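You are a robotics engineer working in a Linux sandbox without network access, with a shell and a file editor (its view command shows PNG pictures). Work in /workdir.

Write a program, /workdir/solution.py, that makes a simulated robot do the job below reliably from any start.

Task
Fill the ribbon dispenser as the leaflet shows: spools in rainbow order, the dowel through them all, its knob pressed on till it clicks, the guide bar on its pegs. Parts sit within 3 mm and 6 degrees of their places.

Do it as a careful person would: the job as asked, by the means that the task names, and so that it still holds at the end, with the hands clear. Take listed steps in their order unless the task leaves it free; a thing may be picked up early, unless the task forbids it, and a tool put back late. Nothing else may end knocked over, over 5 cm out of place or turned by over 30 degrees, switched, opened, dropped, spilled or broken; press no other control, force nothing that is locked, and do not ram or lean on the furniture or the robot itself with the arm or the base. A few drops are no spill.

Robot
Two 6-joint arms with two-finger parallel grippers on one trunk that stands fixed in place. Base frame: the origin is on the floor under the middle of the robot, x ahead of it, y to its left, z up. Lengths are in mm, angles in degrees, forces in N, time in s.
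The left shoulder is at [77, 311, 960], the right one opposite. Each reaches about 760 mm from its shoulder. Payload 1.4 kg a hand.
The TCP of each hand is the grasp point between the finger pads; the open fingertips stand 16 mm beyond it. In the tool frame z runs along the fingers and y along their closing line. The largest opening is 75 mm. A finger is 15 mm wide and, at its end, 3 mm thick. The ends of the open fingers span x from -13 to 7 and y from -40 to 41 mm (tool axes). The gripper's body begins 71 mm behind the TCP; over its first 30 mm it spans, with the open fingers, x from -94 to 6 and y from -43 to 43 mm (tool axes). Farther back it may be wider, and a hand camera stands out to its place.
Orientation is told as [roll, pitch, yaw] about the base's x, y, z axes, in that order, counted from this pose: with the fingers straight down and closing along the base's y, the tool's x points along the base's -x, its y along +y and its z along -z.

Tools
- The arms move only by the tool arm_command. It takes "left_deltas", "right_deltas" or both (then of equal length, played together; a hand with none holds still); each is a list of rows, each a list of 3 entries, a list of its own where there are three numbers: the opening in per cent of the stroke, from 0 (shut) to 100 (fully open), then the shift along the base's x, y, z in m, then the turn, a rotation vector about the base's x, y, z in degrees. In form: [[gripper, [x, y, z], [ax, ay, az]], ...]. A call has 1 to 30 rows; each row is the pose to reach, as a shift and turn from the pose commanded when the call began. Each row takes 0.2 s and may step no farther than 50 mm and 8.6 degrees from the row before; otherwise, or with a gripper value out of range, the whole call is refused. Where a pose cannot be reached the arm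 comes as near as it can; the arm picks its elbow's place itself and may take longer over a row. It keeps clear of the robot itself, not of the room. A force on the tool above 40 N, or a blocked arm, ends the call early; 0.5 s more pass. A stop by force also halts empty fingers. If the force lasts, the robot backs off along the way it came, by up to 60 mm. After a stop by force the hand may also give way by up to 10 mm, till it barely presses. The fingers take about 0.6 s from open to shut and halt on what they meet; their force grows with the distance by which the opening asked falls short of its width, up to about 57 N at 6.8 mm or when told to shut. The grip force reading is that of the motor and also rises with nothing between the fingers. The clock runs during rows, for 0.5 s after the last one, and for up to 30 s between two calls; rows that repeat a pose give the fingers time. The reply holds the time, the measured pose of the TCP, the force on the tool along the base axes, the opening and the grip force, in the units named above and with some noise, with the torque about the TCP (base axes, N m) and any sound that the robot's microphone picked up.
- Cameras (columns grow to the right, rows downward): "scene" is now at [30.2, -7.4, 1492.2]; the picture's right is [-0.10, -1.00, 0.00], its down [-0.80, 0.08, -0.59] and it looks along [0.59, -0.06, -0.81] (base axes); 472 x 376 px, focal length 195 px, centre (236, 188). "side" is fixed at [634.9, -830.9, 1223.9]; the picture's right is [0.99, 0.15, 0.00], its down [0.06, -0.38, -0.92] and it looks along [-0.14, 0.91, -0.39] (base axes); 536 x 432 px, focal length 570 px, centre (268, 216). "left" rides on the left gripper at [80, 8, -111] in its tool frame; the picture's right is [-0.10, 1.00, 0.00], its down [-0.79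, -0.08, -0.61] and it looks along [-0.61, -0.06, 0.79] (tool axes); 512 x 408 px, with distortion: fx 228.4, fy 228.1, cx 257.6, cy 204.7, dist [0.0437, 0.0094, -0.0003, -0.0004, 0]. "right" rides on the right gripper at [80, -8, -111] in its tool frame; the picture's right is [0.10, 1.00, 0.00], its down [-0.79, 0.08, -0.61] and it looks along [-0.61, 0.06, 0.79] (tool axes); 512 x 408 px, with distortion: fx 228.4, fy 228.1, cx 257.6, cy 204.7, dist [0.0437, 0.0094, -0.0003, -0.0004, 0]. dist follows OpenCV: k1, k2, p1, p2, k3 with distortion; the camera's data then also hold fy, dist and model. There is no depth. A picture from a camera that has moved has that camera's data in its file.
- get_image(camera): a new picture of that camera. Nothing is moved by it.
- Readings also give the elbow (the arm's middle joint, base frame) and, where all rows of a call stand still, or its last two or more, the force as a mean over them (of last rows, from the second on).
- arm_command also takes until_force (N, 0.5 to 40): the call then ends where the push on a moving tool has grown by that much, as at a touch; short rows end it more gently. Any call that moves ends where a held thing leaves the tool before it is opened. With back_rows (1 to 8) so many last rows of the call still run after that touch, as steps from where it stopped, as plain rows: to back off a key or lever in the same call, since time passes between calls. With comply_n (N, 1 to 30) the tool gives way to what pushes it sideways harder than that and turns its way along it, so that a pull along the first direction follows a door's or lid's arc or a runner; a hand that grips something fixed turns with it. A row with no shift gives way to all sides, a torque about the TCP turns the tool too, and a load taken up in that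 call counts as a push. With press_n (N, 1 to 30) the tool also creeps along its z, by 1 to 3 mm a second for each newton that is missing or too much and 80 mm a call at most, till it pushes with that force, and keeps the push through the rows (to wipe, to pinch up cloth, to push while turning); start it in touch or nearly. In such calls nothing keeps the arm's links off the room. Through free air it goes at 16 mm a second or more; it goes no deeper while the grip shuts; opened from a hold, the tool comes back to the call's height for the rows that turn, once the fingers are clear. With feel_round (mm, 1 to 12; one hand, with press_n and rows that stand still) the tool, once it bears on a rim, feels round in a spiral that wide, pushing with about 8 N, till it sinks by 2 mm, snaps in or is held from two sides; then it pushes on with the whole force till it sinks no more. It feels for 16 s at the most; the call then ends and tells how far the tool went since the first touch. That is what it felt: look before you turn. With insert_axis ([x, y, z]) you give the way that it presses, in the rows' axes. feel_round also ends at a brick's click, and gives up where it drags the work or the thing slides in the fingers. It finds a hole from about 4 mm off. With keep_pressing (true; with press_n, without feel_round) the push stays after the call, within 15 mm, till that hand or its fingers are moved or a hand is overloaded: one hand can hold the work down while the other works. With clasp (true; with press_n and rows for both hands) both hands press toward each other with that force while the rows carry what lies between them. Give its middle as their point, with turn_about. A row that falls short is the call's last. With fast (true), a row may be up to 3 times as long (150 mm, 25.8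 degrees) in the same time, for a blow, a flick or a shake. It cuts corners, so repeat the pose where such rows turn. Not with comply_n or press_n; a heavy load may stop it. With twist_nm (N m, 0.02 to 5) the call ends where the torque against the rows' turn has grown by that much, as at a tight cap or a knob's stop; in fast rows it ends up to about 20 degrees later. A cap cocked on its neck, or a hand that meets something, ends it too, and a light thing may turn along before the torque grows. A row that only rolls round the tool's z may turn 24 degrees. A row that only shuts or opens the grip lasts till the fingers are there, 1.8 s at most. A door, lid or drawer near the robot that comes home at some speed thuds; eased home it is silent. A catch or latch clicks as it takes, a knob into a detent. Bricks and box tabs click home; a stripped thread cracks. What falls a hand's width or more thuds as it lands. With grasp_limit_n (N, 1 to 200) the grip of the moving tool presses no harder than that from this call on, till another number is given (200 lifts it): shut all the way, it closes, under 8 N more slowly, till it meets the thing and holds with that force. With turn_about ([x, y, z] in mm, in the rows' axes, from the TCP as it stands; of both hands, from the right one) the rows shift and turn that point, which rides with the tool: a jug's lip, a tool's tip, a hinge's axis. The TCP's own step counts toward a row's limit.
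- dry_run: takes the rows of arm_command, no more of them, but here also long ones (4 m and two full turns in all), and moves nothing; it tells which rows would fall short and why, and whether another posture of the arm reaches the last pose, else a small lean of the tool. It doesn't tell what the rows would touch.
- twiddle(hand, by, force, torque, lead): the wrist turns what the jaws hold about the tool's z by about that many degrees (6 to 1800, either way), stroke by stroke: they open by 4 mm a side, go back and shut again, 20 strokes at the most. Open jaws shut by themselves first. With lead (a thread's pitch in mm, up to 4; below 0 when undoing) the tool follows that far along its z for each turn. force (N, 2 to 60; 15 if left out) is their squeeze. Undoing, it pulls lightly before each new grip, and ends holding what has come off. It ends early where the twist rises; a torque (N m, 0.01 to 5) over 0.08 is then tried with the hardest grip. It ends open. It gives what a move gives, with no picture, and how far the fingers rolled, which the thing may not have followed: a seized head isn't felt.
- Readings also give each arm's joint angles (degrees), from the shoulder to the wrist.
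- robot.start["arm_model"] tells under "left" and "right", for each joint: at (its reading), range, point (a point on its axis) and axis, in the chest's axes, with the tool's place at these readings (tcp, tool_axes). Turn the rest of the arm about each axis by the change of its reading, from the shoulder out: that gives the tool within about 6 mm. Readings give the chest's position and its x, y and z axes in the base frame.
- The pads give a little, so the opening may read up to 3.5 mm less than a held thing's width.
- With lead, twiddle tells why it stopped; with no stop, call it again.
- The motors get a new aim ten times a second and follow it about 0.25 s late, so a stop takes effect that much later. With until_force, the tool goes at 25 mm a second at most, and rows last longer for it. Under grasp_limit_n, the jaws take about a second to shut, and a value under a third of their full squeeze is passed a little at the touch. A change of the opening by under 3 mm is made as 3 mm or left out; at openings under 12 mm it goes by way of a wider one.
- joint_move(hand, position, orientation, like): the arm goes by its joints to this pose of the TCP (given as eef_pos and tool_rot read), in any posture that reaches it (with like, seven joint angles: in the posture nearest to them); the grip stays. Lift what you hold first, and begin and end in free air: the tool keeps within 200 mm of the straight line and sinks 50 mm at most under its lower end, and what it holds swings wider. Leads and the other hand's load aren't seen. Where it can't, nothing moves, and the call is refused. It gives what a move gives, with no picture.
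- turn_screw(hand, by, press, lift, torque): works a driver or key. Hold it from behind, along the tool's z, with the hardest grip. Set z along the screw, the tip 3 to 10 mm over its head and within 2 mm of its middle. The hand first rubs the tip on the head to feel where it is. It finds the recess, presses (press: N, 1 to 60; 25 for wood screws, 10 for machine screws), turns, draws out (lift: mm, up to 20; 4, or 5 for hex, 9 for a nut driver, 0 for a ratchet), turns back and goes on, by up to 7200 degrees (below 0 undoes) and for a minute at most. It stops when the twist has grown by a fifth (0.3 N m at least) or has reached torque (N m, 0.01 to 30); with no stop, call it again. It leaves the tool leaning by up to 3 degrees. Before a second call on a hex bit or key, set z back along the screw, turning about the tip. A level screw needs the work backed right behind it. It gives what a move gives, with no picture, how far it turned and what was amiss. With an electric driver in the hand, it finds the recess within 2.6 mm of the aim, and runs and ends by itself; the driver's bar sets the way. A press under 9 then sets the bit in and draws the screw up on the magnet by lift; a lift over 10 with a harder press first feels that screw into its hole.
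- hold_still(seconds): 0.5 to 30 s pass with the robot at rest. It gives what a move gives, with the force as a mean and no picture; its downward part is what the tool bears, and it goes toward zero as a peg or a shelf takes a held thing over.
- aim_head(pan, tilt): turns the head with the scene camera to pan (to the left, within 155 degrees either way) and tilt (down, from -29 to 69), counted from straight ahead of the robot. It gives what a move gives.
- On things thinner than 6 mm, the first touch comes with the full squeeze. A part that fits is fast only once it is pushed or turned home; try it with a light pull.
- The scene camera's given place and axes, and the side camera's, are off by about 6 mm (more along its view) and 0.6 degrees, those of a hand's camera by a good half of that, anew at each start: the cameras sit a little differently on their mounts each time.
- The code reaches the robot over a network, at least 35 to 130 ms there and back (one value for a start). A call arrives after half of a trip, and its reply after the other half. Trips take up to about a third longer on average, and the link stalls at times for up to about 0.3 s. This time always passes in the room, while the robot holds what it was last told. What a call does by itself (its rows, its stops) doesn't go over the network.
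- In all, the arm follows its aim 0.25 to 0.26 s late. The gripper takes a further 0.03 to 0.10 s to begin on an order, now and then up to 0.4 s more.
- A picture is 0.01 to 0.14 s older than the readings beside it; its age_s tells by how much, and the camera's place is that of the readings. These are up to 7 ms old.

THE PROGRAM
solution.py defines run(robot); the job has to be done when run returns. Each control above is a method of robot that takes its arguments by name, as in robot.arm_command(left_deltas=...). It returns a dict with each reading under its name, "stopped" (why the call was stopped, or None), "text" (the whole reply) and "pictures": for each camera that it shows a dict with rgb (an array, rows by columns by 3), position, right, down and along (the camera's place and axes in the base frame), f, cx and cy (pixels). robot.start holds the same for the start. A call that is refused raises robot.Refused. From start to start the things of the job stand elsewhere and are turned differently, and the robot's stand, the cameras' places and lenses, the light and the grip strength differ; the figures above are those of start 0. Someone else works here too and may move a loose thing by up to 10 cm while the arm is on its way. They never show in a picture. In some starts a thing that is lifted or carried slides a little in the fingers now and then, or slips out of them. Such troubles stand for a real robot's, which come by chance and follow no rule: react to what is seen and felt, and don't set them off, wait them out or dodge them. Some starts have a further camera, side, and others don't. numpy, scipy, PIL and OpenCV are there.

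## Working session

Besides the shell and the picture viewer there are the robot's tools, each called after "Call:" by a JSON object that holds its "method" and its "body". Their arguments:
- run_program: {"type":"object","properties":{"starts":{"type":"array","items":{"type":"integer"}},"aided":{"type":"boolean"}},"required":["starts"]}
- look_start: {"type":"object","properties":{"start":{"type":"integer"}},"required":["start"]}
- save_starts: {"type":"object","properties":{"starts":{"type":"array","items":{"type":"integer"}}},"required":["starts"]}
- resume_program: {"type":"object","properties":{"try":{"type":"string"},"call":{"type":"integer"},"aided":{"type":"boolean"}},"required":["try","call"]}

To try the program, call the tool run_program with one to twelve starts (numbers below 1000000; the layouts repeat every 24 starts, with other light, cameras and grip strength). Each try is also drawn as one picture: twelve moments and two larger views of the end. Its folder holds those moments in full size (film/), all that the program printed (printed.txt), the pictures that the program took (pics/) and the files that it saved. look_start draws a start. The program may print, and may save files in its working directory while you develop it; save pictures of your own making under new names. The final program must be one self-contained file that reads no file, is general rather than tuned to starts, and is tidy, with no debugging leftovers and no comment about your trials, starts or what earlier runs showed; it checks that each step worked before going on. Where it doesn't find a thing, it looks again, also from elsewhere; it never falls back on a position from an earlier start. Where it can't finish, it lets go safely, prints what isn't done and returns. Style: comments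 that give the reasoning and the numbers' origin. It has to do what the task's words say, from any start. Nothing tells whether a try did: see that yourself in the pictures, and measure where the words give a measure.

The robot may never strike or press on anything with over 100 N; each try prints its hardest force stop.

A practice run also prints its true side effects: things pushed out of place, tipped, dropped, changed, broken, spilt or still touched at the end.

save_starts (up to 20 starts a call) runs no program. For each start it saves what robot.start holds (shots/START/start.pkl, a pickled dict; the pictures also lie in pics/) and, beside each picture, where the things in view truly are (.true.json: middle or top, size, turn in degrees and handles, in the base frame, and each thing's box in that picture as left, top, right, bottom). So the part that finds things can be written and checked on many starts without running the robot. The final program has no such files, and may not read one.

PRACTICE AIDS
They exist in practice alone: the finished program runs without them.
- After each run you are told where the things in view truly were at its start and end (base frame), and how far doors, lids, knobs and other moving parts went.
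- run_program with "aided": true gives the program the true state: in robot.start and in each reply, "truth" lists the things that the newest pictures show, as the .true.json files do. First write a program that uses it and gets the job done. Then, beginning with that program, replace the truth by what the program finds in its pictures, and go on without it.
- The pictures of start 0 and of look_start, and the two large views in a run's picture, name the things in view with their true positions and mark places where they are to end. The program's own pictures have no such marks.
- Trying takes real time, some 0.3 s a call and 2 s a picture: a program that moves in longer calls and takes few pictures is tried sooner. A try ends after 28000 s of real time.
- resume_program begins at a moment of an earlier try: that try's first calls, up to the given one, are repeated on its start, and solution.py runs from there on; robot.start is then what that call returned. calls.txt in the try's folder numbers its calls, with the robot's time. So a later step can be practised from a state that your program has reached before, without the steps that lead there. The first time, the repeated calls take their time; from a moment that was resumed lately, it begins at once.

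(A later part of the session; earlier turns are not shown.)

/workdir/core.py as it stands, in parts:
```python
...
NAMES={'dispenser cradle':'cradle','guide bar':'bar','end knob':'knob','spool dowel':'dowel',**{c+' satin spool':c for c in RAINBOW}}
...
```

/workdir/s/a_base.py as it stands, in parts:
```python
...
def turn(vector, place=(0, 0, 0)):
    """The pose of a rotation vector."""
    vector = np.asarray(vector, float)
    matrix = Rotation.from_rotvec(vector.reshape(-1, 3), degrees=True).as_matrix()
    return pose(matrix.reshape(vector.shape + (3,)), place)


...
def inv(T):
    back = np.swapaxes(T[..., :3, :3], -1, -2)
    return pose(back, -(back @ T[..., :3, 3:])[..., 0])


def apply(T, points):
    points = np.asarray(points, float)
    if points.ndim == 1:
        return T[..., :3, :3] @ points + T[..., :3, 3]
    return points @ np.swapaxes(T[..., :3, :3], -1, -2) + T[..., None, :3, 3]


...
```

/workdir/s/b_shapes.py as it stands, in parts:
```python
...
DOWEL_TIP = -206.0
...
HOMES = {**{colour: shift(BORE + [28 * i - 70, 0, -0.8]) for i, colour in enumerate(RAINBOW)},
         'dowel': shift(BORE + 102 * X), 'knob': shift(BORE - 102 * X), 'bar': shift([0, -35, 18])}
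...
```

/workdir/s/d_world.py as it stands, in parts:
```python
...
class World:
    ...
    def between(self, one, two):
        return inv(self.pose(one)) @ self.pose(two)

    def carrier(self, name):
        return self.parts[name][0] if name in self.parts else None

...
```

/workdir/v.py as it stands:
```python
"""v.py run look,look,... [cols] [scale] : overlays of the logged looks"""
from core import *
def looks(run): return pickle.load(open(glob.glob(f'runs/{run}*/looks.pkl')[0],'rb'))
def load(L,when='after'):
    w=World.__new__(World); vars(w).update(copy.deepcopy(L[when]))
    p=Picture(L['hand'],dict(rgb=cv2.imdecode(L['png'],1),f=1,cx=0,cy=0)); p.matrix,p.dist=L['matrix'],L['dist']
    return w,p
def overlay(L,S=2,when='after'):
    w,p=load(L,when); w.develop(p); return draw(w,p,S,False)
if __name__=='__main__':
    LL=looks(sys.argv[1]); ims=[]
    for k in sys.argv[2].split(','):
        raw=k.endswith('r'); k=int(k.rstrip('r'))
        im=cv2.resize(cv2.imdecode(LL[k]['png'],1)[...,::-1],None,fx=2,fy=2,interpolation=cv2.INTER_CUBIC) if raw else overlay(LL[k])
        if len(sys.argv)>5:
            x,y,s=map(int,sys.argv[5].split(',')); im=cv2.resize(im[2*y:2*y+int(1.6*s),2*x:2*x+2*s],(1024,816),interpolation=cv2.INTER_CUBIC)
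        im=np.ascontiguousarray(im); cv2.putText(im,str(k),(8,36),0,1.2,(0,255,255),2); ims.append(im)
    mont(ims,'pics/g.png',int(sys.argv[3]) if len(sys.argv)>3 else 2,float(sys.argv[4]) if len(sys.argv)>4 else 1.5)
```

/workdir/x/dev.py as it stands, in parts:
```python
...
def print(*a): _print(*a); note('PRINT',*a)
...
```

```bash
cd /workdir; awk '/CHECKPOINT dowel/{f=1} f' runs/014_start18/log.txt | cut -c1-170 | grep -v " approach\| search\| fetch\| park\| let_go\|viewpoint\|^  *\[" | sed -E 's/ (red|ora|yel|gre|blu|pur) [0-9.]+\/[0-9]+,?//g' | head -190
```

```text
194   401s CHECKPOINT dowel
194   401s swing
195   417s PRINT knob: the right hand was stopped (row 3 (row 3: the arm would meet the other arm; short by 12.0 mm and 1.0 degrees))
195   417s swing
198   438s close_on left bar 16
200   441s look#66 l ('bar',) cra 0.87/133, bar 0.77/194, dow 0.71/17, kno 1.00/27 (1.2s)
201   444s slide l err [-1.3  0.7 -1.1] 0.1° F [ 0.2 -0.2  0.7]
202   444s look#67 l ('bar',) cra 0.89/90, bar 0.93/165, dow 0.65/17, kno 1.00/29 (0.6s)
203   446s slide l err [-0.  -0.3 -0.6] 0.2° F [-0.8  0.5 -0.5]
204   447s set_grip l 0 -> 15.1
205   449s set_down left
206   449s look#68 l ('bar',) cra 0.95/116, bar 0.98/116, dow 0.58/19, kno 1.00/26 (1.3s)
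208   457s look#69 l ('bar',) !20, bar 0.93/118 !72, dow 0.52/21 (1.2s)
209   460s slide l err [ 1.2 -0.6 -1.8] 0.4° F [-0.6 -0.7  0. ]
210   462s slide l err [-2.6 -0.   0.6] 0.6° F [-0.1 -0.2  1.5]
211   462s set_grip l 23.1 -> 23.0
213   465s look#70 l ('bar',) cra 0.68/120 !31, bar 0.82/165 (1.5s)
213   465s take_head [(array([[   0.97,    0.26,   -0.  , -124.61],
213   465s close_on left dowel 22
215   469s look#71 l ('dowel',) cra 0.93/76 !20, bar 0.99/168, dow 0.79/24 (1.1s)
216   471s slide l err [-1.4  0.3 -0.8] 0.1° F [ 1.8  0.  -0.3]
217   471s look#72 l ('dowel',) cra 0.93/81, bar 0.99/162, dow 0.87/23 (1.0s)
218   474s slide l err [ 1.1  0.5 -3.9] 0.5° F [-3.4  0.9 -0.2]
219   477s shake l dq [-0.03  0.37 -1.26 -1.55 -0.17  0.19] [ 9.2  0.3 -1.5]
220   480s shake l dq [-0.01 -0.43  0.48 -2.15  0.03 -0.09] [ 6.9  0.6 -1.1]
221   483s shake l dq [ 0.   -0.29  1.14 -1.74  0.09  0.12] [ 2.3  0.3 -3.5]
222   486s shake l dq [ 0.09 -0.45  0.6  -2.36 -0.05 -0.06] [ 7.4 -0.4 -1.7]
223   489s shake l dq [ 0.   -0.71  1.36 -1.72 -0.03 -0.05] [ 2.7  0.1 -1.2]
224   490s set_grip l 0 -> 20.5
225   490s look#73 l ('cradle',) cra 0.96/83, bar 0.99/161 !34 (1.0s)
228   496s look#74 l ('cradle',) cra 0.98/88, bar 0.96/104 !67 (1.1s)
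229   498s set_grip l 30.5 -> 30.6
231   500s look#75 l ('dowel',) cra 0.98/51, bar 0.97/107, dow 0.88/34 (1.0s)
231   500s inspect cradle
233   504s look#76 l ('cradle',) cra 0.89/121, bar 0.97/200, dow 0.61/18 (1.1s)
233   504s close_on left knob 22
235   510s look#77 l ('knob',) kno 0.78/23 (1.3s)
236   512s slide l err [-0.7 -1.1 -1.4] 0.3° F [-0.5  0.5  1. ]
237   512s look#78 l ('knob',)  MISS knob m:cradle1 (1.3s)
238   515s slide l err [-0.6 -0.4 -1.3] 0.5° F [-0.6 -0.4  2. ]
239   516s set_grip l 0 -> 20.9
240   518s seat_for knob held [-1.5  0.   9.1] axis [0.74 0.   0.67] seat [-102.   11.   37.]
243   524s look#79 l ('cradle',) cra 0.81/88 !25, bar 0.66/97, dow 0.78/18, kno 0.61/18 (1.3s)
244   527s slide l err [-0.2 -1.2  0.8] 0.5° F [0.  0.5 0.3]
245   527s look#80 l ('knob',) cra 0.81/94, bar 0.70/64, dow 0.84/19 MISS knob (1.7s)
249   537s look#81 r ('cradle', 'knob') cra 1.00/105, !22, MISS knob (1.2s)
249   537s watch knob out -24.5 org [-0.5  0.2] tip [-0.6  0.2] sd [0.52 1.15 0.83] cradle [347.7 427.9] TRUE [-24.4  -0.6   0.8]
251   540s look#82 r ('cradle', 'knob') cra 1.00/100, MISS knob (1.2s)
251   540s watch knob out -24.4 org [-0.4  0.2] tip [-0.5  0.2] sd [0.52 1.15 0.84] cradle [347.7 427.9] TRUE [-24.4  -0.6   0.8]
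252   540s look#83 r ('cradle', 'knob') cra 1.00/97, MISS knob (1.1s)
252   540s watch knob out -24.4 org [-0.4  0.1] tip [-0.4  0.2] sd [0.53 1.15 0.84] cradle [347.7 427.9] TRUE [-24.4  -0.6   0.8]
252   540s take_head ['right'] [] 20.0
252   540s close_on right dowel 22
256   553s look#84 r ('dowel',) cra 0.69/90 !18, dow 0.91/23 (1.3s)
257   556s slide r err [-0.2  0.9  0.3] 0.3° F [-1.3 -2.1  1. ]
258   556s look#85 r ('dowel',) cra 0.72/102, dow 0.90/29 (1.4s)
259   559s slide r err [1.8 0.1 0.9] 0.6° F [-0.6 -0.9  0.9]
260   560s set_grip r 0 -> 20.5
261   560s look#86 r ('cradle',) cra 0.58/93, dow 0.75/16 (1.3s)
262   560s look#87 l ('knob',) cra 0.82/95, bar 0.73/62, dow 0.81/16 MISS knob (2.3s)
263   565s slide l err [-0.1  0.9 -0.2] 0.3° F [-0.6  0.1  1. ]
264   565s look#88 l ('knob',) cra 0.76/89, bar 0.69/70, dow 0.80/15, kno 0.86/14 (1.4s)
265   567s slide l err [-0.   1.2  0.2] 0.6° F [-1.1 -0.7  0.7]
266   570s shake l dq [-0.06 -0.12 -0.03 -0.15  0.03  0.08] [0.  1.2 0.5]
267   573s shake l dq [-0.11 -0.1  -0.15 -0.04 -0.14  0.01] [0.2 1.7 1. ]
268   576s shake l dq [-0.13 -0.   -0.35  0.22 -0.38 -0.3 ] [0.3 2.  1.5]
269   579s shake l dq [-0.05 -0.07 -0.27  0.   -0.45 -0.28] [0.8 1.9 1.7]
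270   586s wiggle l short 5.0 F [-0.9  2.1 -0.6]
271   586s look#89 l ('cradle',) cra 0.83/98, bar 0.64/70 (1.3s)
272   586s look#90 r ('cradle',) cra 0.59/95, dow 0.71/17 (1.2s)
273   590s slide l err [0.5 1.  1.4] 0.5° F [ 0.4 -0.7  2.2]
274   593s shake l dq [ 0.04 -0.05 -0.05 -0.26 -0.56  0.1 ] [1.3 0.9 1.5]
275   596s shake l dq [ 0.04 -0.08 -0.11 -0.17 -0.6  -0.15] [1.3 1.1 1.8]
276   598s shake l dq [ 0.07 -0.17 -0.04 -0.04 -0.48 -0.1 ] [1.2 0.6 2.1]
277   602s shake l dq [ 0.03 -0.15 -0.16 -0.02 -0.49 -0.03] [1.3 1.3 2.2]
278   604s shake l dq [ 0.08 -0.09 -0.32  0.14 -0.55 -0.24] [1.6 1.4 2.3]
279   611s wiggle l short 4.4 F [-1.3  1.6 -0.1]
280   611s look#91 l ('cradle',) cra 0.81/97, bar 0.67/67 (1.2s)
281   611s look#92 r ('cradle',) cra 0.61/96, dow 0.68/19 (1.4s)
282   615s slide l err [0.2 0.4 1. ] 0.6° F [ 0.7 -0.6  0.6]
283   618s shake l dq [ 0.01 -0.05 -0.08 -0.05 -0.35 -0.11] [0.7 0.7 1.2]
284   621s shake l dq [-0.06 -0.17 -0.13  0.43 -0.34 -0.37] [0.1 0.5 2.2]
285   624s shake l dq [-0.08 -0.22  0.01 -0.04 -0.58  0.13] [0.7 1.  2.6]
286   627s shake l dq [-0.09 -0.27  0.11 -0.23 -0.65 -0.04] [0.7 1.1 2.6]
287   630s shake l dq [-0.13 -0.2  -0.1   0.07 -0.65 -0.26] [0.6 1.5 2.7]
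288   637s wiggle l short 3.5 F [-0.6  0.6  0. ]
289   637s look#93 l ('cradle',) cra 0.85/93, bar 0.68/66 (0.9s)
290   637s look#94 r ('cradle',) cra 0.58/98, dow 0.73/15 (1.1s)
291   640s slide l err [0.7 0.3 1.7] 0.3° F [ 0.3 -1.7  0.5]
292   643s shake l dq [-0.02 -0.02 -0.08  0.13 -0.49 -0.14] [0.6 0.3 1.6]
293   646s shake l dq [-0.03 -0.16  0.07  0.   -0.52 -0.27] [0.5 0.2 1.9]
294   649s shake l dq [-0.01 -0.13 -0.11  0.15 -0.59 -0.31] [0.8 0.7 2.3]
295   652s shake l dq [ 0.02 -0.15 -0.19  0.27 -0.6  -0.34] [1.  0.8 2.7]
296   655s shake l dq [-0.06 -0.19 -0.08  0.06 -0.69 -0.32] [0.9 1.1 2.7]
297   662s wiggle l short 3.7 F [-0.5  0.9  0. ]
298   662s look#95 l ('cradle',) cra 0.85/88, bar 0.74/65 (0.8s)
299   662s look#96 r ('cradle',) cra 0.62/99, dow 0.75/16 (1.0s)
300   665s slide l err [0.3 0.7 1.1] 0.3° F [-0.1 -0.4  1.4]
301   668s shake l dq [-0.02 -0.1  -0.04  0.16 -0.3  -0.33] [0.2 0.2 1.3]
302   671s shake l dq [-0.02 -0.13 -0.07  0.06 -0.5  -0.05] [0.8 0.7 2.1]
303   674s shake l dq [ 0.01 -0.19 -0.04  0.1  -0.81 -0.25] [1.2 0.5 3.1]
304   677s shake l dq [ 0.01 -0.27 -0.01 -0.09 -0.71 -0.19] [1.3 1.  3. ]
305   680s shake l dq [-0.04 -0.34  0.05 -0.09 -0.74 -0.11] [1.1 1.1 3.4]
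306   686s wiggle l short 3.4 F [-1.1  1.  -0.5]
307   686s look#97 l ('cradle',) cra 0.82/90, bar 0.75/67 (0.8s)
308   686s look#98 r ('cradle',) cra 0.61/96, dow 0.76/17 (1.5s)
309   686s look#99 r ('cradle',) cra 0.60/93, dow 0.71/17 (1.5s)
310   692s set_grip r 30.5 -> 30.6
312   694s look#100 r ('dowel',) cra 0.62/102, dow 0.91/34 (1.4s)
312   694s PRINT knob: the knob did not find the tip
312   694s set_down left
313   698s slide l err [-0.2 -0.3  0.5] 0.6° F [-0.6 -3.1  1.7]
314   698s look#101 l ('knob',) cra 0.72/90, bar 0.69/67 MISS knob (1.9s)
317   715s look#102 l ('knob',) cra 0.65/63 !16, bar 0.70/77 MISS knob (0.9s)
318   718s slide l err [-1.6  0.4 -0.5] 0.3° F [ 2.1 -0.3 -0.1]
319   720s slide l err [-0.3  1.3  1.4] 0.4° F [-1.2  0.4  1. ]
320   721s set_grip l 28.5 -> 28.4
322   723s look#103 l ('knob',) bar 0.60/45, kno 1.00/22 (1.2s)
322   723s take_head [(array([[ 1.  ,  0.  ,  0.  , -1.92],
322   723s close_on left dowel 22
325   732s look#104 l ('dowel',) cra 0.94/99 !17, bar 0.97/95, dow 0.83/36 !15, kno 1.00/15 (1.1s)
326   734s slide l err [-0.7  0.4 -0.3] 0.3° F [ 0.2  0.3 -0.1]
327   734s look#105 l ('dowel',) cra 0.98/94, !19, bar 0.81/64, dow 0.76/34, kno 1.00/15 (1.3s)
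328   737s slide l err [-1.1  1.1 -1.4] 0.1° F [-0.8 -0.5 -0.1]
329   738s set_grip l 0 -> 20.5
330   738s look#106 l ('cradle',) cra 0.99/97, bar 0.95/19, dow 0.78/18, kno 1.00/16 (1.1s)
331   741s slide l err [-0.2 -0.4 -0.1] 0.4° F [ 0.7 -0.8  0.3]
333   746s look#107 r ('cradle', 'dowel') cra 0.88/141, bar 0.89/57 MISS dowel (2.4s)
333   746s watch dowel out 0.7 org [-0.6 -0.3] tip [-0.6 -0.3] sd [0.58 0.77 0.62] cradle [347.8 430.7] TRUE [ 1.7  0.7 -0.2]
334   750s set_grip l 30.5 -> 30.6
336   752s look#108 l ('dowel',) cra 0.68/155, bar 0.99/173, kno 1.00/16 MISS dowel (3.9s)
337   762s close_on left knob 22
340   768s look#109 l ('knob',) bar 0.85/34, kno 1.00/22 (2.3s)
340   768s PRINT knob: the knob lies otherwise than planned
340   768s close_on left knob 22
342   776s look#110 l ('knob',) bar 0.78/40, kno 0.83/23 (1.1s)
343   779s slide l err [-0.2  1.6 -0.7] 0.4° F [ 0.2 -0.3  1.1]
344   779s look#111 l ('knob',) bar 0.81/42, kno 0.86/21 (1.0s)
345   781s slide l err [-0.4 -0.1 -0.7] 0.3° F [-0.2  0.4  0.9]
346   782s set_grip l 0 -> 20.9
347   784s seat_for knob held [-1.7 -0.   8.3] axis [ 0.74 -0.    0.67] seat [-102.   11.   37.]
349   791s look#112 l ('cradle',) cra 0.82/92, bar 0.69/97, kno 1.00/14 (1.2s)
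350   794s slide l err [ 0.  -2.3 -1. ] 0.9° F [-0.3 -1.6  1. ]
351   794s look#113 l ('knob',) cra 0.76/93, bar 0.65/65, dow 0.80/15, kno 1.00/15 (0.8s)
355   803s look#114 r ('cradle', 'knob') cra 0.99/136, bar 0.96/28 MISS knob (1.1s)
355   803s watch knob out -23.4 org [-0.6 -1.9] tip [-0.7 -1.8] sd [0.41 1.69 1.18] cradle [343.4 438.3] TRUE [-24.8  -3.7  -0.2]
356   803s look#115 r ('cradle', 'knob') cra 0.99/138, bar 1.00/29 MISS knob (1.5s)
356   803s watch knob out -23.4 org [-0.6 -1.9] tip [-0.6 -1.8] sd [0.41 1.7  1.18] cradle [343.3 438.2] TRUE [-24.8  -3.7  -0.2]
357   803s look#116 r ('cradle', 'knob') cra 0.97/136, bar 1.00/29 MISS knob (1.1s)
357   803s watch knob out -23.4 org [-0.5 -1.9] tip [-0.6 -1.8] sd [0.42 1.7  1.18] cradle [343.2 438.2] TRUE [-24.8  -3.7  -0.2]
357   803s take_head ['right'] [] 20.0
357   803s close_on right dowel 22
361   817s look#117 r ('dowel',) cra 0.77/88, bar 0.78/23, dow 0.88/33 (0.9s)
362   819s slide r err [-0.2  0.2 -0.1] 0.7° F [-0.2 -1.2  0.5]
363   819s look#118 r ('dowel',) cra 0.85/86, bar 0.88/17, dow 0.80/35 (0.9s)
364   822s slide r err [0.  1.5 4.9] 0.9° F [-0.3 -2.6  2.3]
365   825s shake r dq [ 0.1  -0.2  -0.19 -0.35  0.47  0.27] [1.2 1.7 5.3]
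366   828s shake r dq [ 0.07 -0.14 -0.52 -0.61  0.35  0.2 ] [1.8 2.6 8. ]
367   831s shake r dq [ 0.06 -0.15 -0.67 -0.76  0.24  0.06] [1.9 3.1 9.9]
368   834s shake r dq [ 0.05 -0.12 -0.85 -0.56  0.19  0.2 ] [ 2.1  3.3 10.2]
369   836s shake r dq [ 0.12 -0.18 -0.44 -1.28  0.41  0.16] [ 1.8  3.3 10.4]
370   838s set_grip r 0 -> 20.9
371   838s look#119 r ('cradle',) cra 0.86/85, (0.9s)
372   838s look#120 l ('knob',) cra 0.72/93, bar 0.57/61, kno 1.00/14 (1.2s)
373   841s slide l err [-0.3 -0.4 -1.2] 0.3° F [-0.4  1.5 -0.3]
374   841s look#121 l ('knob',) cra 0.74/95, bar 0.74/57, kno 1.00/18 (1.2s)
375   843s slide l err [ 0.6 -0.6 -1. ] 0.4° F [ 0.1  0.7 -0.4]
376   846s shake l dq [-0.02  0.18  0.01 -0.08  0.05  0.03] [-0.3 -0.3 -1.1]
377   849s shake l dq [-0.02  0.16  0.03 -0.17  0.15  0.23] [-0.3 -0.1 -1.3]
378   856s wiggle l short 4.2 F [-1.2  1.9 -1.1]
379   856s look#122 l ('cradle',) cra 0.73/96, bar 0.69/61, kno 1.00/14 (1.5s)
380   856s look#123 r ('cradle',) cra 0.84/88, (1.1s)
381   860s slide l err [-0.5 -0.4 -1.6] 0.2° F [ 0.1 -0.6  0.1]
382   863s shake l dq [-0.09  0.13  0.25 -0.26  0.13 -0.07] [-1.  -0.9 -1.7]
383   866s shake l dq [-0.05  0.13 -0.01 -0.06  0.11 -0.08] [-0.5  0.  -1. ]
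384   872s wiggle l short 4.1 F [ 0.1  1.1 -0.8]
385   872s look#124 l ('cradle',) cra 0.73/98, bar 0.67/58 (0.8s)
386   872s look#125 r ('cradle',) cra 0.86/88, (0.8s)
387   876s slide l err [-0.5  0.2 -0.8] 0.2° F [ 0.7 -0.6  1.1]
388   882s wiggle l short 4.1 F [-0.9  1.8 -0.6]
389   882s look#126 l ('cradle',) cra 0.74/91, bar 0.63/57 (1.1s)
390   882s look#127 r ('cradle',) cra 0.85/88, (1.0s)
391   886s slide l err [-0.5 -0.4 -0.8] 0.4° F [ 1.3 -1.   1.3]
392   893s wiggle l short 4.0 F [-1.4  0.8 -1.3]
393   893s look#128 l ('cradle',) cra 0.76/95, bar 0.67/57 (1.1s)
394   893s look#129 r ('cradle',) cra 0.86/86, (1.0s)
395   896s slide l err [-0.6  0.  -1.3] 0.1° F [-0.1 -0.3  0.6]
396   899s shake l dq [-0.01  0.02  0.1  -0.14  0.15 -0.18] [-0.4 -0.3 -0.9]
397   902s shake l dq [-0.01  0.03  0.09 -0.25  0.1  -0.03] [-0.2  0.  -0.8]
398   909s wiggle l short 3.8 F [-0.7  1.3  0.1]
```

View /workdir/runs/014_start18/film.png

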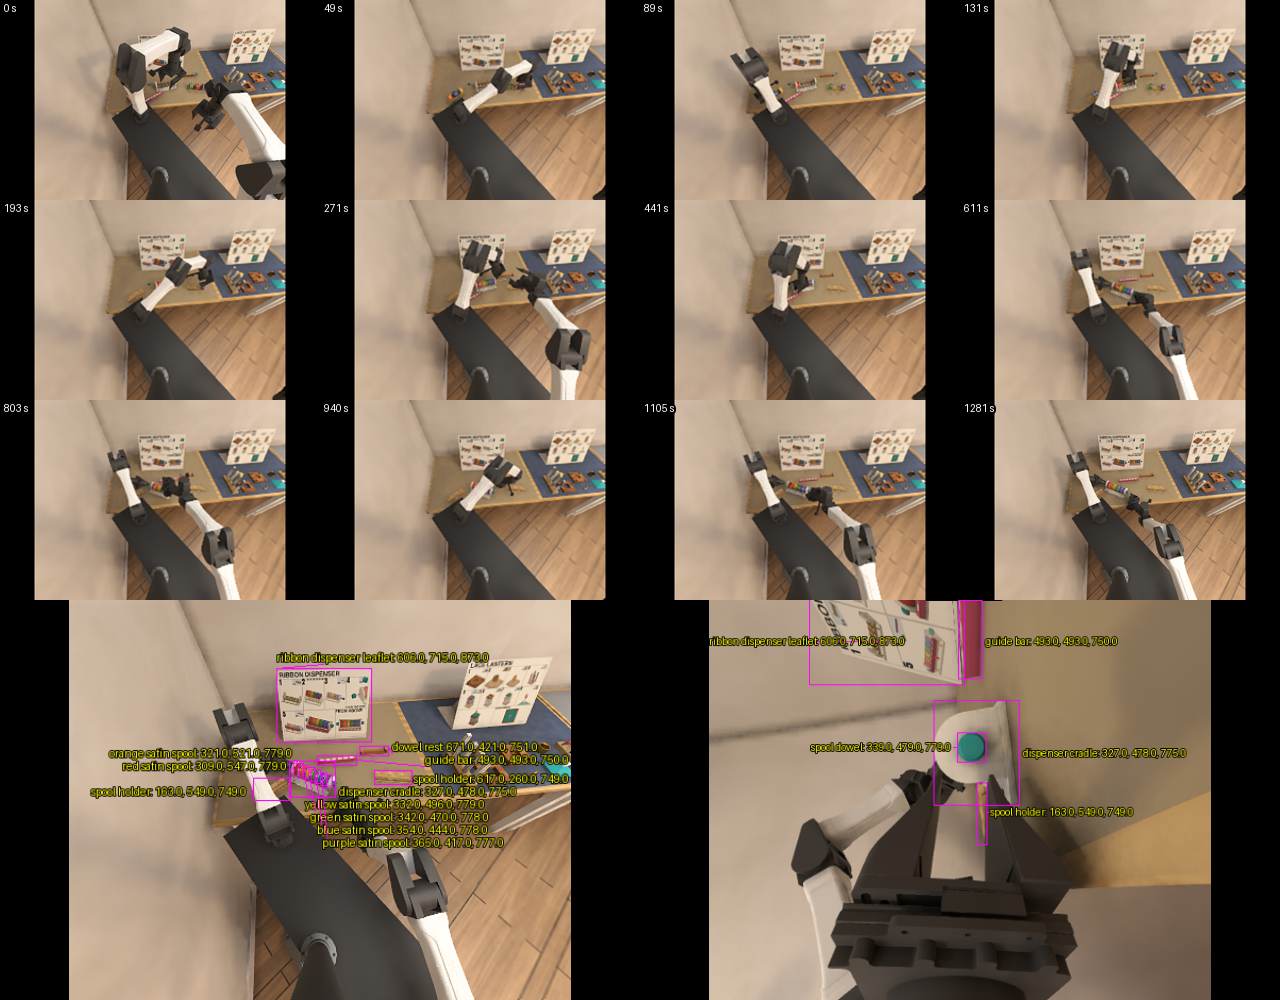

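```bash
cd /workdir; export OMP_NUM_THREADS=1; cat > /tmp/q.py <<'E'
from rp import *
LL=looks('014_start18'); log=pickle.load(open('runs/014_start18/log.pkl','rb'))
tr={n:{NAMES[t['name']]:t for t in r.get('truth',[]) if t['name'] in NAMES} for n,_,_,r in log}
for k in range(79,len(LL)):
    L=LL[k]; w,p=load(L); t=L['truth']; now=tr.get(L['n'],{})
    if w.carrier('knob')!='left': continue
    c=t['cradle']; C=turn(c['yaw']*Z,[*c['centre'][:2],740])
    kn=apply(inv(C),t['knob']['centre'])-HOMES['knob'][:3,3]; dw=apply(inv(C),t['dowel']['centre'])-HOMES['dowel'][:3,3]+98*X
    e=w.between('cradle','knob'); ed=w.between('cradle','dowel')
    print(k,L['n'],L['hand'][0],'K' if 'knob' in now else '-','true knob',kn.round(1),t['knob']['tilt'],'dowel',dw.round(1),t['dowel']['tilt'],'cr',c['centre'],c['yaw'],c['tilt'],'| est knob',(e[:3,3]-HOMES['knob'][:3,3]).round(1),e[1:3,0].round(2),'tip',(apply(ed,DOWEL_TIP*X)-[-104,11,37.2]).round(1))
E
python3 - < /tmp/q.py;  python3 v.py 014_start18 80,88,81,85,86,119 3 1.3
```

```text
79 243 l K true knob [-38.3  -1.9  25.8] 90 dowel [ 0.2  0.3 -1.2] 90 cr [357.0, 431.0, 773.0] -65.0 0 | est knob [-38.8  -1.4  25.7] [ 0.01 -0.01] tip [-0.2 -0.4 -0.6]
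80 245 l K true knob [-24.4  -0.6   0.8] 90 dowel [ 0.2  0.3 -1.2] 90 cr [357.0, 431.0, 773.0] -65.0 0 | est knob [-24.3  -1.    0.4] [-0.    0.01] tip [-0.  -0.6 -0.6]
81 249 r K true knob [-24.4  -0.6   0.8] 90 dowel [ 0.2  0.3 -1.2] 90 cr [357.0, 431.0, 773.0] -65.0 0 | est knob [-24.5  -0.5   0.2] [-0.  0.] tip [-0.  -0.6 -0.6]
82 251 r K true knob [-24.4  -0.6   0.8] 90 dowel [ 0.2  0.3 -1.2] 90 cr [357.0, 431.0, 773.0] -65.0 0 | est knob [-24.4  -0.4   0.2] [-0.  0.] tip [-0.  -0.6 -0.6]
83 252 r K true knob [-24.4  -0.6   0.8] 90 dowel [ 0.2  0.3 -1.2] 90 cr [357.0, 431.0, 773.0] -65.0 0 | est knob [-24.4  -0.4   0.1] [-0.  0.] tip [-0.  -0.6 -0.6]
84 256 r K true knob [-24.4  -0.6   0.8] 90 dowel [ 0.2  0.3 -1.2] 90 cr [357.0, 431.0, 773.0] -65.0 0 | est knob [-24.5  -0.4   0.1] [-0.    0.01] tip [-0.5 17.6 -3.7]
85 258 r K true knob [-24.4  -0.6   0.8] 90 dowel [ 0.2  0.3 -1.2] 90 cr [357.0, 431.0, 773.0] -65.0 0 | est knob [-24.4  -0.3   0.1] [-0.    0.01] tip [  0.7 -11.9   1.2]
86 261 r K true knob [-24.4  -0.6   0.8] 90 dowel [ 0.2  0.3 -0.2] 90 cr [357.0, 431.0, 773.0] -65.0 0 | est knob [-24.6  -1.5   0.1] [-0.    0.01] tip [ 0.1 -6.8  0.9]
87 262 l K true knob [-24.4  -0.6   0.8] 90 dowel [ 0.2  0.3 -0.2] 90 cr [357.0, 431.0, 773.0] -65.0 0 | est knob [-24.3  -0.5   0.3] [-0.01  0.01] tip [ 0.4 -0.9 -0.4]
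88 264 l K true knob [-16.4   0.1  -0.2] 90 dowel [ 0.2  0.3 -0.2] 90 cr [357.0, 431.0, 773.0] -65.0 0 | est knob [-16.7   0.4  -0.7] [ 0.01 -0.01] tip [ 0.6 -0.6 -0.6]
89 271 l K true knob [-10.2   1.6  -0.2] 90 dowel [ 1.5  0.8 -0.2] 90 cr [358.0, 431.0, 773.0] -65.0 0 | est knob [-10.    2.5  -0.5] [ 0.   -0.01] tip [ 1.2 -0.3 -0.8]
90 272 r K true knob [-10.2   1.6  -0.2] 90 dowel [ 1.5  0.8 -0.2] 90 cr [358.0, 431.0, 773.0] -65.0 0 | est knob [-9.8  2.7 -0.5] [ 0.   -0.01] tip [ 1.9 -0.  -0.5]
91 280 l K true knob [-9.8  2.5 -0.2] 90 dowel [ 2.8  1.3 -0.2] 90 cr [358.0, 431.0, 773.0] -65.0 0 | est knob [-9.2  2.9 -0.1] [ 0.01 -0.01] tip [ 1.8 -0.1 -0.4]
92 281 r K true knob [-8.9  2.1 -0.2] 90 dowel [ 2.8  1.3 -0.2] 90 cr [358.0, 431.0, 773.0] -65.0 0 | est knob [-8.9  3.2 -0.2] [ 0.01 -0.01] tip [ 2.7  0.5 -0.3]
93 289 l K true knob [-8.6  1.8  0.8] 90 dowel [ 3.   1.1 -0.2] 90 cr [358.0, 431.0, 773.0] -64.0 0 | est knob [-8.8  0.7  0.3] [ 0.01 -0.01] tip [ 2.3 -0.2 -0.3]
94 290 r K true knob [-8.6  1.8  0.8] 90 dowel [ 3.   1.1 -0.2] 90 cr [358.0, 431.0, 773.0] -64.0 0 | est knob [-8.6  1.   0.2] [ 0.01 -0.01] tip [ 3.3  8.4 -2.7]
95 298 l K true knob [-9.1  3.1  0.8] 90 dowel [ 2.6  0.2 -1.2] 90 cr [359.0, 431.0, 773.0] -64.0 0 | est knob [-8.7  3.2  0.6] [ 0.01 -0.  ] tip [ 2.8 -0.4  0.1]
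96 299 r K true knob [-9.1  3.1  0.8] 90 dowel [ 2.6  0.2 -1.2] 90 cr [359.0, 431.0, 773.0] -64.0 0 | est knob [-8.5  3.4  0.5] [ 0.01 -0.  ] tip [ 3.6  7.4 -2.4]
97 307 l K true knob [-8.1  0.4  0.8] 90 dowel [ 3.5 -0.2 -0.2] 90 cr [359.0, 431.0, 773.0] -64.0 0 | est knob [-8.3  0.2  0.4] [ 0.01 -0.  ] tip [2.9 0.1 0.4]
98 308 r K true knob [-8.1  0.4  0.8] 90 dowel [ 3.5 -0.2 -0.2] 90 cr [359.0, 431.0, 773.0] -64.0 0 | est knob [-8.1  0.4  0.4] [ 0.01 -0.01] tip [ 3.5  4.8 -1.5]
99 309 r K true knob [-8.1  0.4  0.8] 90 dowel [ 3.5 -0.2 -0.2] 90 cr [359.0, 431.0, 773.0] -64.0 0 | est knob [-8.   0.6  0.4] [ 0.   -0.01] tip [ 3.6  5.3 -1.8]
100 312 r K true knob [-7.2 -0.   0.8] 91 dowel [ 4.8  0.3 -1.2] 90 cr [359.0, 431.0, 773.0] -64.0 0 | est knob [-6.5 -0.1  0.9] [0. 0.] tip [ 4.4 11.1 -0.8]
101 314 l K true knob [-24.2  -0.6   1.8] 91 dowel [ 5.7 -0.2 -1.2] 90 cr [359.0, 431.0, 773.0] -64.0 0 | est knob [-24.1  -1.    1.6] [0.   0.01] tip [ 4.5 11.  -0.8]
102 317 l K true knob [208.4 134.1  15.8] 2 dowel [ 5.7 -0.2 -1.2] 90 cr [359.0, 431.0, 773.0] -64.0 0 | est knob [208.7 135.4  16.6] [-0. -1.] tip [ 4.5 11.2 -0.9]
112 349 l K true knob [-32.5  -1.3  23.8] 90 dowel [ 1.1 -0.1 -1.2] 90 cr [354.0, 440.0, 773.0] -65.0 0 | est knob [-31.4   1.8  21.5] [0.01 0.  ] tip [ 0.7  0.  -0.7]
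113 351 l K true knob [-24.8  -3.7  -0.2] 90 dowel [ 1.1 -0.1 -1.2] 90 cr [354.0, 440.0, 773.0] -65.0 0 | est knob [-23.4  -1.   -1.8] [-0.    0.01] tip [ 1.5 -0.1 -0.7]
114 355 r K true knob [-24.8  -3.7  -0.2] 90 dowel [ 1.1 -0.1 -1.2] 90 cr [354.0, 440.0, 773.0] -65.0 0 | est knob [-23.4  -0.6  -1.9] [-0.    0.01] tip [ 1.5 -0.1 -0.7]
115 356 r K true knob [-24.8  -3.7  -0.2] 90 dowel [ 1.1 -0.1 -1.2] 90 cr [354.0, 440.0, 773.0] -65.0 0 | est knob [-23.4  -0.6  -1.9] [-0.    0.01] tip [ 1.5 -0.1 -0.7]
116 357 r K true knob [-24.8  -3.7  -0.2] 90 dowel [ 1.1 -0.1 -1.2] 90 cr [354.0, 440.0, 773.0] -65.0 0 | est knob [-23.4  -0.5  -1.9] [-0.    0.01] tip [ 1.5 -0.1 -0.7]
117 361 r K true knob [-24.8  -3.7  -0.2] 90 dowel [ 1.1 -0.1 -1.2] 90 cr [354.0, 440.0, 773.0] -65.0 0 | est knob [-23.5  -0.4  -1.9] [-0.    0.01] tip [ 1.4  0.  -0.8]
118 363 r K true knob [-24.8  -3.7  -0.2] 90 dowel [ 1.1 -0.1 -1.2] 90 cr [354.0, 440.0, 773.0] -65.0 0 | est knob [-23.5  -0.3  -1.9] [-0.    0.01] tip [ 1.3  0.  -0.8]
119 371 r K true knob [-23.7  -4.2  -0.2] 90 dowel [ 1.3 -0.2 -0.2] 90 cr [356.0, 442.0, 773.0] -64.0 0 | est knob [-23.4   0.4  -1.9] [-0.03  0.01] tip [0.7 1.2 2.5]
120 372 l K true knob [-23.7  -4.2  -0.2] 90 dowel [ 1.3 -0.2 -0.2] 90 cr [356.0, 442.0, 773.0] -64.0 0 | est knob [-22.9   0.4  -1.9] [-0.03  0.01] tip [0.6 0.2 0.2]
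121 374 l K true knob [-16.1  -4.6   0.8] 90 dowel [ 1.3 -0.2 -0.2] 90 cr [356.0, 442.0, 773.0] -64.0 0 | est knob [-15.6  -0.3  -1.7] [-0.  0.] tip [0.6 0.2 0.1]
122 379 l K true knob [-10.3  -4.1  -0.2] 89 dowel [ 2.2 -0.7 -0.2] 90 cr [357.0, 442.0, 773.0] -64.0 0 | est knob [-9.4 -0.1 -2.5] [ 0.02 -0.01] tip [ 0.7 -1.1 -0.5]
123 380 r K true knob [-10.3  -4.1  -0.2] 89 dowel [ 2.2 -0.7 -0.2] 90 cr [357.0, 442.0, 773.0] -64.0 0 | est knob [-9.3  0.1 -2.5] [ 0.02 -0.01] tip [ 1.  -0.3 -0.2]
124 385 l K true knob [-9.4 -2.3 -0.2] 89 dowel [ 2.6  0.2 -0.2] 90 cr [357.0, 442.0, 773.0] -64.0 0 | est knob [-9.2  1.3 -2.5] [ 0.01 -0.01] tip [ 1.1 -1.  -0.3]
125 386 r K true knob [-9.4 -2.3 -0.2] 89 dowel [ 2.6  0.2 -0.2] 90 cr [357.0, 442.0, 773.0] -64.0 0 | est knob [-9.1  1.6 -2.6] [ 0.01 -0.01] tip [ 1.3 -0.2 -0.2]
126 389 l K true knob [-9.4 -4.5 -1.2] 89 dowel [ 2.6  0.2 -0.2] 90 cr [357.0, 442.0, 773.0] -64.0 0 | est knob [-9.  -0.6 -3.5] [ 0.01 -0.01] tip [ 1.2 -0.7 -0.2]
127 390 r K true knob [-9.  -3.6 -1.2] 89 dowel [ 2.6  0.2 -0.2] 90 cr [357.0, 442.0, 773.0] -64.0 0 | est knob [-8.8 -0.4 -3.6] [ 0.01 -0.01] tip [ 1.5 -0.1 -0.2]
128 393 l K true knob [-9.  -1.4 -1.2] 89 dowel [ 2.6  0.2 -0.2] 90 cr [357.0, 442.0, 773.0] -64.0 0 | est knob [-8.8  1.6 -3.3] [ 0.02 -0.01] tip [ 1.4 -0.9 -0.2]
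129 394 r K true knob [-9.  -1.4 -1.2] 89 dowel [ 3.   1.1 -0.2] 90 cr [357.0, 442.0, 773.0] -64.0 0 | est knob [-8.6  1.8 -3.4] [ 0.01 -0.01] tip [ 1.7 -0.2 -0.2]
130 399 l K true knob [-9.4 -4.5 -0.2] 89 dowel [ 2.6  0.2 -0.2] 90 cr [358.0, 442.0, 773.0] -64.0 0 | est knob [-8.6 -1.1 -2.7] [ 0.01 -0.01] tip [ 1.6 -1.  -0.1]
131 400 r K true knob [-9.4 -4.5 -0.2] 89 dowel [ 2.6  0.2 -0.2] 90 cr [358.0, 442.0, 773.0] -64.0 0 | est knob [-8.4 -0.9 -2.8] [ 0.01 -0.01] tip [ 2.  -0.2 -0.2]
132 401 r K true knob [-9.4 -4.5 -0.2] 89 dowel [ 2.6  0.2 -0.2] 90 cr [358.0, 442.0, 773.0] -64.0 0 | est knob [-8.4 -0.7 -2.8] [ 0.01 -0.01] tip [ 2.1 -0.  -0.2]
133 404 r K true knob [-6.7 -5.8 -0.2] 89 dowel [ 5.3 -1.1 -1.2] 90 cr [358.0, 442.0, 773.0] -64.0 0 | est knob [-6.  -1.3 -2. ] [ 0. -0.] tip [ 5.  -0.  -0.9]
134 406 l K true knob [-26.   -6.4  -1.2] 89 dowel [ 6.6 -0.6 -1.2] 90 cr [358.0, 442.0, 773.0] -64.0 0 | est knob [-25.   -2.6  -3.3] [ 0. -0.] tip [ 5.  -0.  -0.9]
135 409 l K true knob [217.7  93.9  17.8] 1 dowel [ 6.6 -0.6 -1.2] 90 cr [358.0, 442.0, 773.0] -64.0 0 | est knob [213.4  96.3  17.1] [ 0.01 -1.  ] tip [ 5.  -0.2 -0.9]
144 441 l K true knob [-39.4   0.1  23.8] 90 dowel [ 1.3 -0.2 -1.2] 90 cr [357.0, 443.0, 773.0] -64.0 0 | est knob [-40.   -0.7  24.2] [-0.  0.] tip [ 1.1 -0.2 -0.4]
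145 443 l K true knob [-24.7   0.7  -0.2] 91 dowel [ 1.3 -0.2 -1.2] 90 cr [357.0, 443.0, 773.0] -64.0 0 | est knob [-25.4  -0.1  -0.1] [-0.    0.01] tip [ 1.2 -0.2 -0.4]
146 447 r K true knob [-24.7   0.7  -0.2] 91 dowel [ 1.3 -0.2 -1.2] 90 cr [357.0, 443.0, 773.0] -64.0 0 | est knob [-25.    0.2  -0.2] [-0.    0.01] tip [ 1.2 -0.2 -0.4]
147 449 r K true knob [-24.7   0.7  -0.2] 91 dowel [ 1.3 -0.2 -1.2] 90 cr [357.0, 443.0, 773.0] -64.0 0 | est knob [-25.    0.3  -0.2] [-0.    0.01] tip [ 1.2 -0.2 -0.4]
148 451 r K true knob [-24.7   0.7  -0.2] 91 dowel [ 1.3 -0.2 -1.2] 90 cr [357.0, 443.0, 773.0] -64.0 0 | est knob [-25.    0.4  -0.2] [-0.    0.01] tip [ 1.2 -0.2 -0.4]
149 455 r K true knob [-24.7   0.7  -0.2] 91 dowel [ 1.3 -0.2 -1.2] 90 cr [357.0, 443.0, 773.0] -64.0 0 | est knob [-24.9   0.4  -0.2] [-0.    0.01] tip [ 1.  -0.2 -0.4]
150 457 r K true knob [-24.7   0.7  -0.2] 91 dowel [ 1.3 -0.2 -1.2] 90 cr [357.0, 443.0, 773.0] -64.0 0 | est knob [-25.    0.4  -0.2] [-0.    0.01] tip [ 0.9 -0.2 -0.4]
151 465 r K true knob [-25.4   1.1  -0.2] 91 dowel [ 0.6  0.1 -0.2] 90 cr [359.0, 443.0, 773.0] -63.0 0 | est knob [-24.7   0.9   0.2] [-0.03  0.01] tip [0.4 1.1 3.2]
152 466 l K true knob [-25.4   1.1  -0.2] 91 dowel [ 0.6  0.1 -0.2] 90 cr [359.0, 443.0, 773.0] -63.0 0 | est knob [-24.9   0.6   0.3] [-0.02  0.01] tip [0.3 0.1 0.1]
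153 468 l K true knob [-17.3   1.5  -1.2] 90 dowel [ 0.6  0.1 -0.2] 90 cr [359.0, 443.0, 773.0] -63.0 0 | est knob [-17.2   0.9  -0.8] [-0. -0.] tip [ 0.4  0.4 -0.2]
154 471 l K true knob [-7.9  2.4 -0.2] 90 dowel [ 1.9  0.6 -0.2] 90 cr [359.0, 443.0, 773.0] -63.0 0 | est knob [-7.3  0.7 -0.5] [ 0. -0.] tip [ 1.   0.1 -1.6]
155 472 r K true knob [-7.9  2.4 -0.2] 90 dowel [ 1.9  0.6 -1.2] 90 cr [359.0, 443.0, 773.0] -63.0 0 | est knob [-7.2  0.8 -0.5] [ 0. -0.] tip [ 1.6  0.2 -0.6]
156 479 r K true knob [-4.4  0.5  2.8] 92 dowel [0.6 0.1 1.8] 89 cr [353.0, 447.0, 775.0] -63.0 1 | est knob [-6.2 -0.3  3. ] [-0.03  0.04] tip [ 0.1 -2.5  2.2]
157 482 r K true knob [-5.2  1.   2.8] 92 dowel [0.6 0.1 0.8] 89 cr [352.0, 449.0, 775.0] -63.0 1 | est knob [-8.2 -0.2  2.7] [-0.02  0.03] tip [-0.7  0.  -1. ]
158 487 l K true knob [-8.2  1.2 23.8] 91 dowel [ 0.8  0.1 -1.2] 90 cr [339.0, 475.0, 773.0] -62.0 0 | est knob [-8.   1.7 23.8] [-0.02  0.01] tip [-0.7  0.  -1. ]
159 489 l K true knob [-25.7   0.3   1.8] 91 dowel [ 0.8  0.1 -1.2] 90 cr [339.0, 475.0, 773.0] -62.0 0 | est knob [-25.4   0.1   1.2] [-0.    0.01] tip [-0.2 -0.6 -0.4]
160 493 r K true knob [-25.7   0.3   1.8] 91 dowel [ 0.8  0.1 -1.2] 90 cr [339.0, 475.0, 773.0] -62.0 0 | est knob [-25.8   0.3   1.1] [-0.    0.01] tip [-0.2 -0.6 -0.5]
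161 494 r K true knob [-25.7   0.3   1.8] 91 dowel [ 0.8  0.1 -1.2] 90 cr [339.0, 475.0, 773.0] -62.0 0 | est knob [-24.7  -0.6   1.1] [-0.    0.01] tip [-0.2 -0.6 -0.5]
162 495 r K true knob [-25.7   0.3   1.8] 91 dowel [ 0.8  0.1 -1.2] 90 cr [339.0, 475.0, 773.0] -62.0 0 | est knob [-24.8  -0.6   1.1] [-0.    0.01] tip [-0.2 -0.5 -0.5]
163 499 r K true knob [-26.5   0.7   1.8] 91 dowel [ 0.8  0.1 -1.2] 90 cr [339.0, 475.0, 773.0] -62.0 0 | est knob [-25.8  -0.9   1.1] [0.   0.01] tip [ 0.3 -0.4 -0.5]
164 501 r K true knob [-26.5   0.7   1.8] 91 dowel [ 0.8  0.1 -1.2] 90 cr [339.0, 475.0, 773.0] -62.0 0 | est knob [-25.8  -0.8   1.1] [0.   0.01] tip [  2.8 -32.8   5.1]
165 504 l K true knob [-26.3   4.4   1.8] 91 dowel [ 0.2  0.6 -1.2] 90 cr [348.0, 479.0, 773.0] -56.0 0 | est knob [-26.   -0.8   1.2] [0.   0.01] tip [  2.8 -32.8   5.1]
166 508 l K true knob [  37.4 -112.2   16.8] 1 dowel [ 1.9 -0.5 -1.2] 90 cr [349.0, 479.0, 773.0] -56.0 0 | est knob [  37.2 -112.4   16.5] [-0. -1.] tip [  2.8 -32.8   5.1]
176 540 l K true knob [-43.1  -4.8  26.8] 91 dowel [ 1.6 -0.3 -1.2] 90 cr [335.0, 473.0, 773.0] -67.0 0 | est knob [-42.4  -2.9  25.8] [0.01 0.  ] tip [ 1.4 -0.3 -0.7]
177 542 l K true knob [-25.9  -0.2   1.8] 91 dowel [ 1.6 -0.3 -1.2] 90 cr [335.0, 473.0, 773.0] -67.0 0 | est knob [-25.5   1.1   0.3] [0.01 0.  ] tip [ 1.4 -0.3 -0.7]
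178 546 r K true knob [-25.9  -0.2   1.8] 91 dowel [ 1.6 -0.3 -1.2] 90 cr [335.0, 473.0, 773.0] -67.0 0 | est knob [-25.1   1.    0.1] [0.01 0.  ] tip [ 1.4 -0.3 -0.7]
179 548 r K true knob [-25.   -0.5   0.8] 91 dowel [ 1.6 -0.3 -1.2] 90 cr [335.0, 473.0, 773.0] -67.0 0 | est knob [-25.    1.1  -0. ] [0.01 0.  ] tip [ 1.4 -0.3 -0.7]
180 549 r K true knob [-25.   -0.5   0.8] 91 dowel [ 1.6 -0.3 -1.2] 90 cr [335.0, 473.0, 773.0] -67.0 0 | est knob [-25.    1.1  -0. ] [0.01 0.  ] tip [ 1.4 -0.3 -0.7]
181 551 r K true knob [-25.   -0.5   0.8] 91 dowel [ 1.6 -0.3 -1.2] 90 cr [335.0, 473.0, 773.0] -67.0 0 | est knob [-24.8   1.2  -0.2] [0.01 0.  ] tip [ 1.4 -0.7 -0.5]
182 553 r K true knob [-25.   -0.5   0.8] 91 dowel [ 1.6 -0.3 -1.2] 90 cr [335.0, 473.0, 773.0] -67.0 0 | est knob [-24.7   1.3  -0.2] [0.01 0.  ] tip [ 1.4 -0.6 -0.5]
183 556 r K true knob [-25.   -0.5   0.8] 92 dowel [ 1.6 -0.3 -0.2] 90 cr [335.0, 473.0, 773.0] -67.0 0 | est knob [-24.6   1.2  -0.3] [0.01 0.  ] tip [ 1.4 -0.4  0.3]
184 557 l K true knob [-25.   -0.5   0.8] 92 dowel [ 1.6 -0.3 -0.2] 90 cr [335.0, 473.0, 773.0] -67.0 0 | est knob [-24.3   1.   -0.1] [0.01 0.  ] tip [1.6 0.  0.1]
185 559 l K true knob [-16.5  -0.9   0.8] 92 dowel [ 1.6 -0.3 -0.2] 90 cr [335.0, 473.0, 773.0] -67.0 0 | est knob [-16.    0.8   0.1] [0.01 0.  ] tip [ 1.7 -0.1 -0.1]
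186 564 l K true knob [-5.3 -0.2  0.8] 91 dowel [ 1.6 -0.3 -0.2] 90 cr [335.0, 473.0, 773.0] -67.0 0 | est knob [-4.4  1.6 -0.6] [ 0. -0.] tip [ 1.7 -0.1  0.6]
187 565 r K true knob [-5.3 -0.2  0.8] 91 dowel [ 1.6 -0.3 -0.2] 90 cr [335.0, 473.0, 773.0] -67.0 0 | est knob [-4.4  1.6 -0.6] [ 0.01 -0.  ] tip [ 1.8 -0.   0.3]
188 572 r K true knob [-4.   0.3  3.8] 93 dowel [ 1.6 -0.3  2.8] 89 cr [328.0, 476.0, 776.0] -67.0 1 | est knob [-9.8 -2.7  2.6] [-0.03  0.03] tip [-3.6 -6.7  3.6]
189 575 r K true knob [-4.9  0.7  3.8] 93 dowel [-0.2  0.4  1.8] 89 cr [327.0, 478.0, 775.0] -67.0 1 | est knob [-11.9  -2.3   2.3] [0.   0.03] tip [-4.2 -0.1 -0.7]
```

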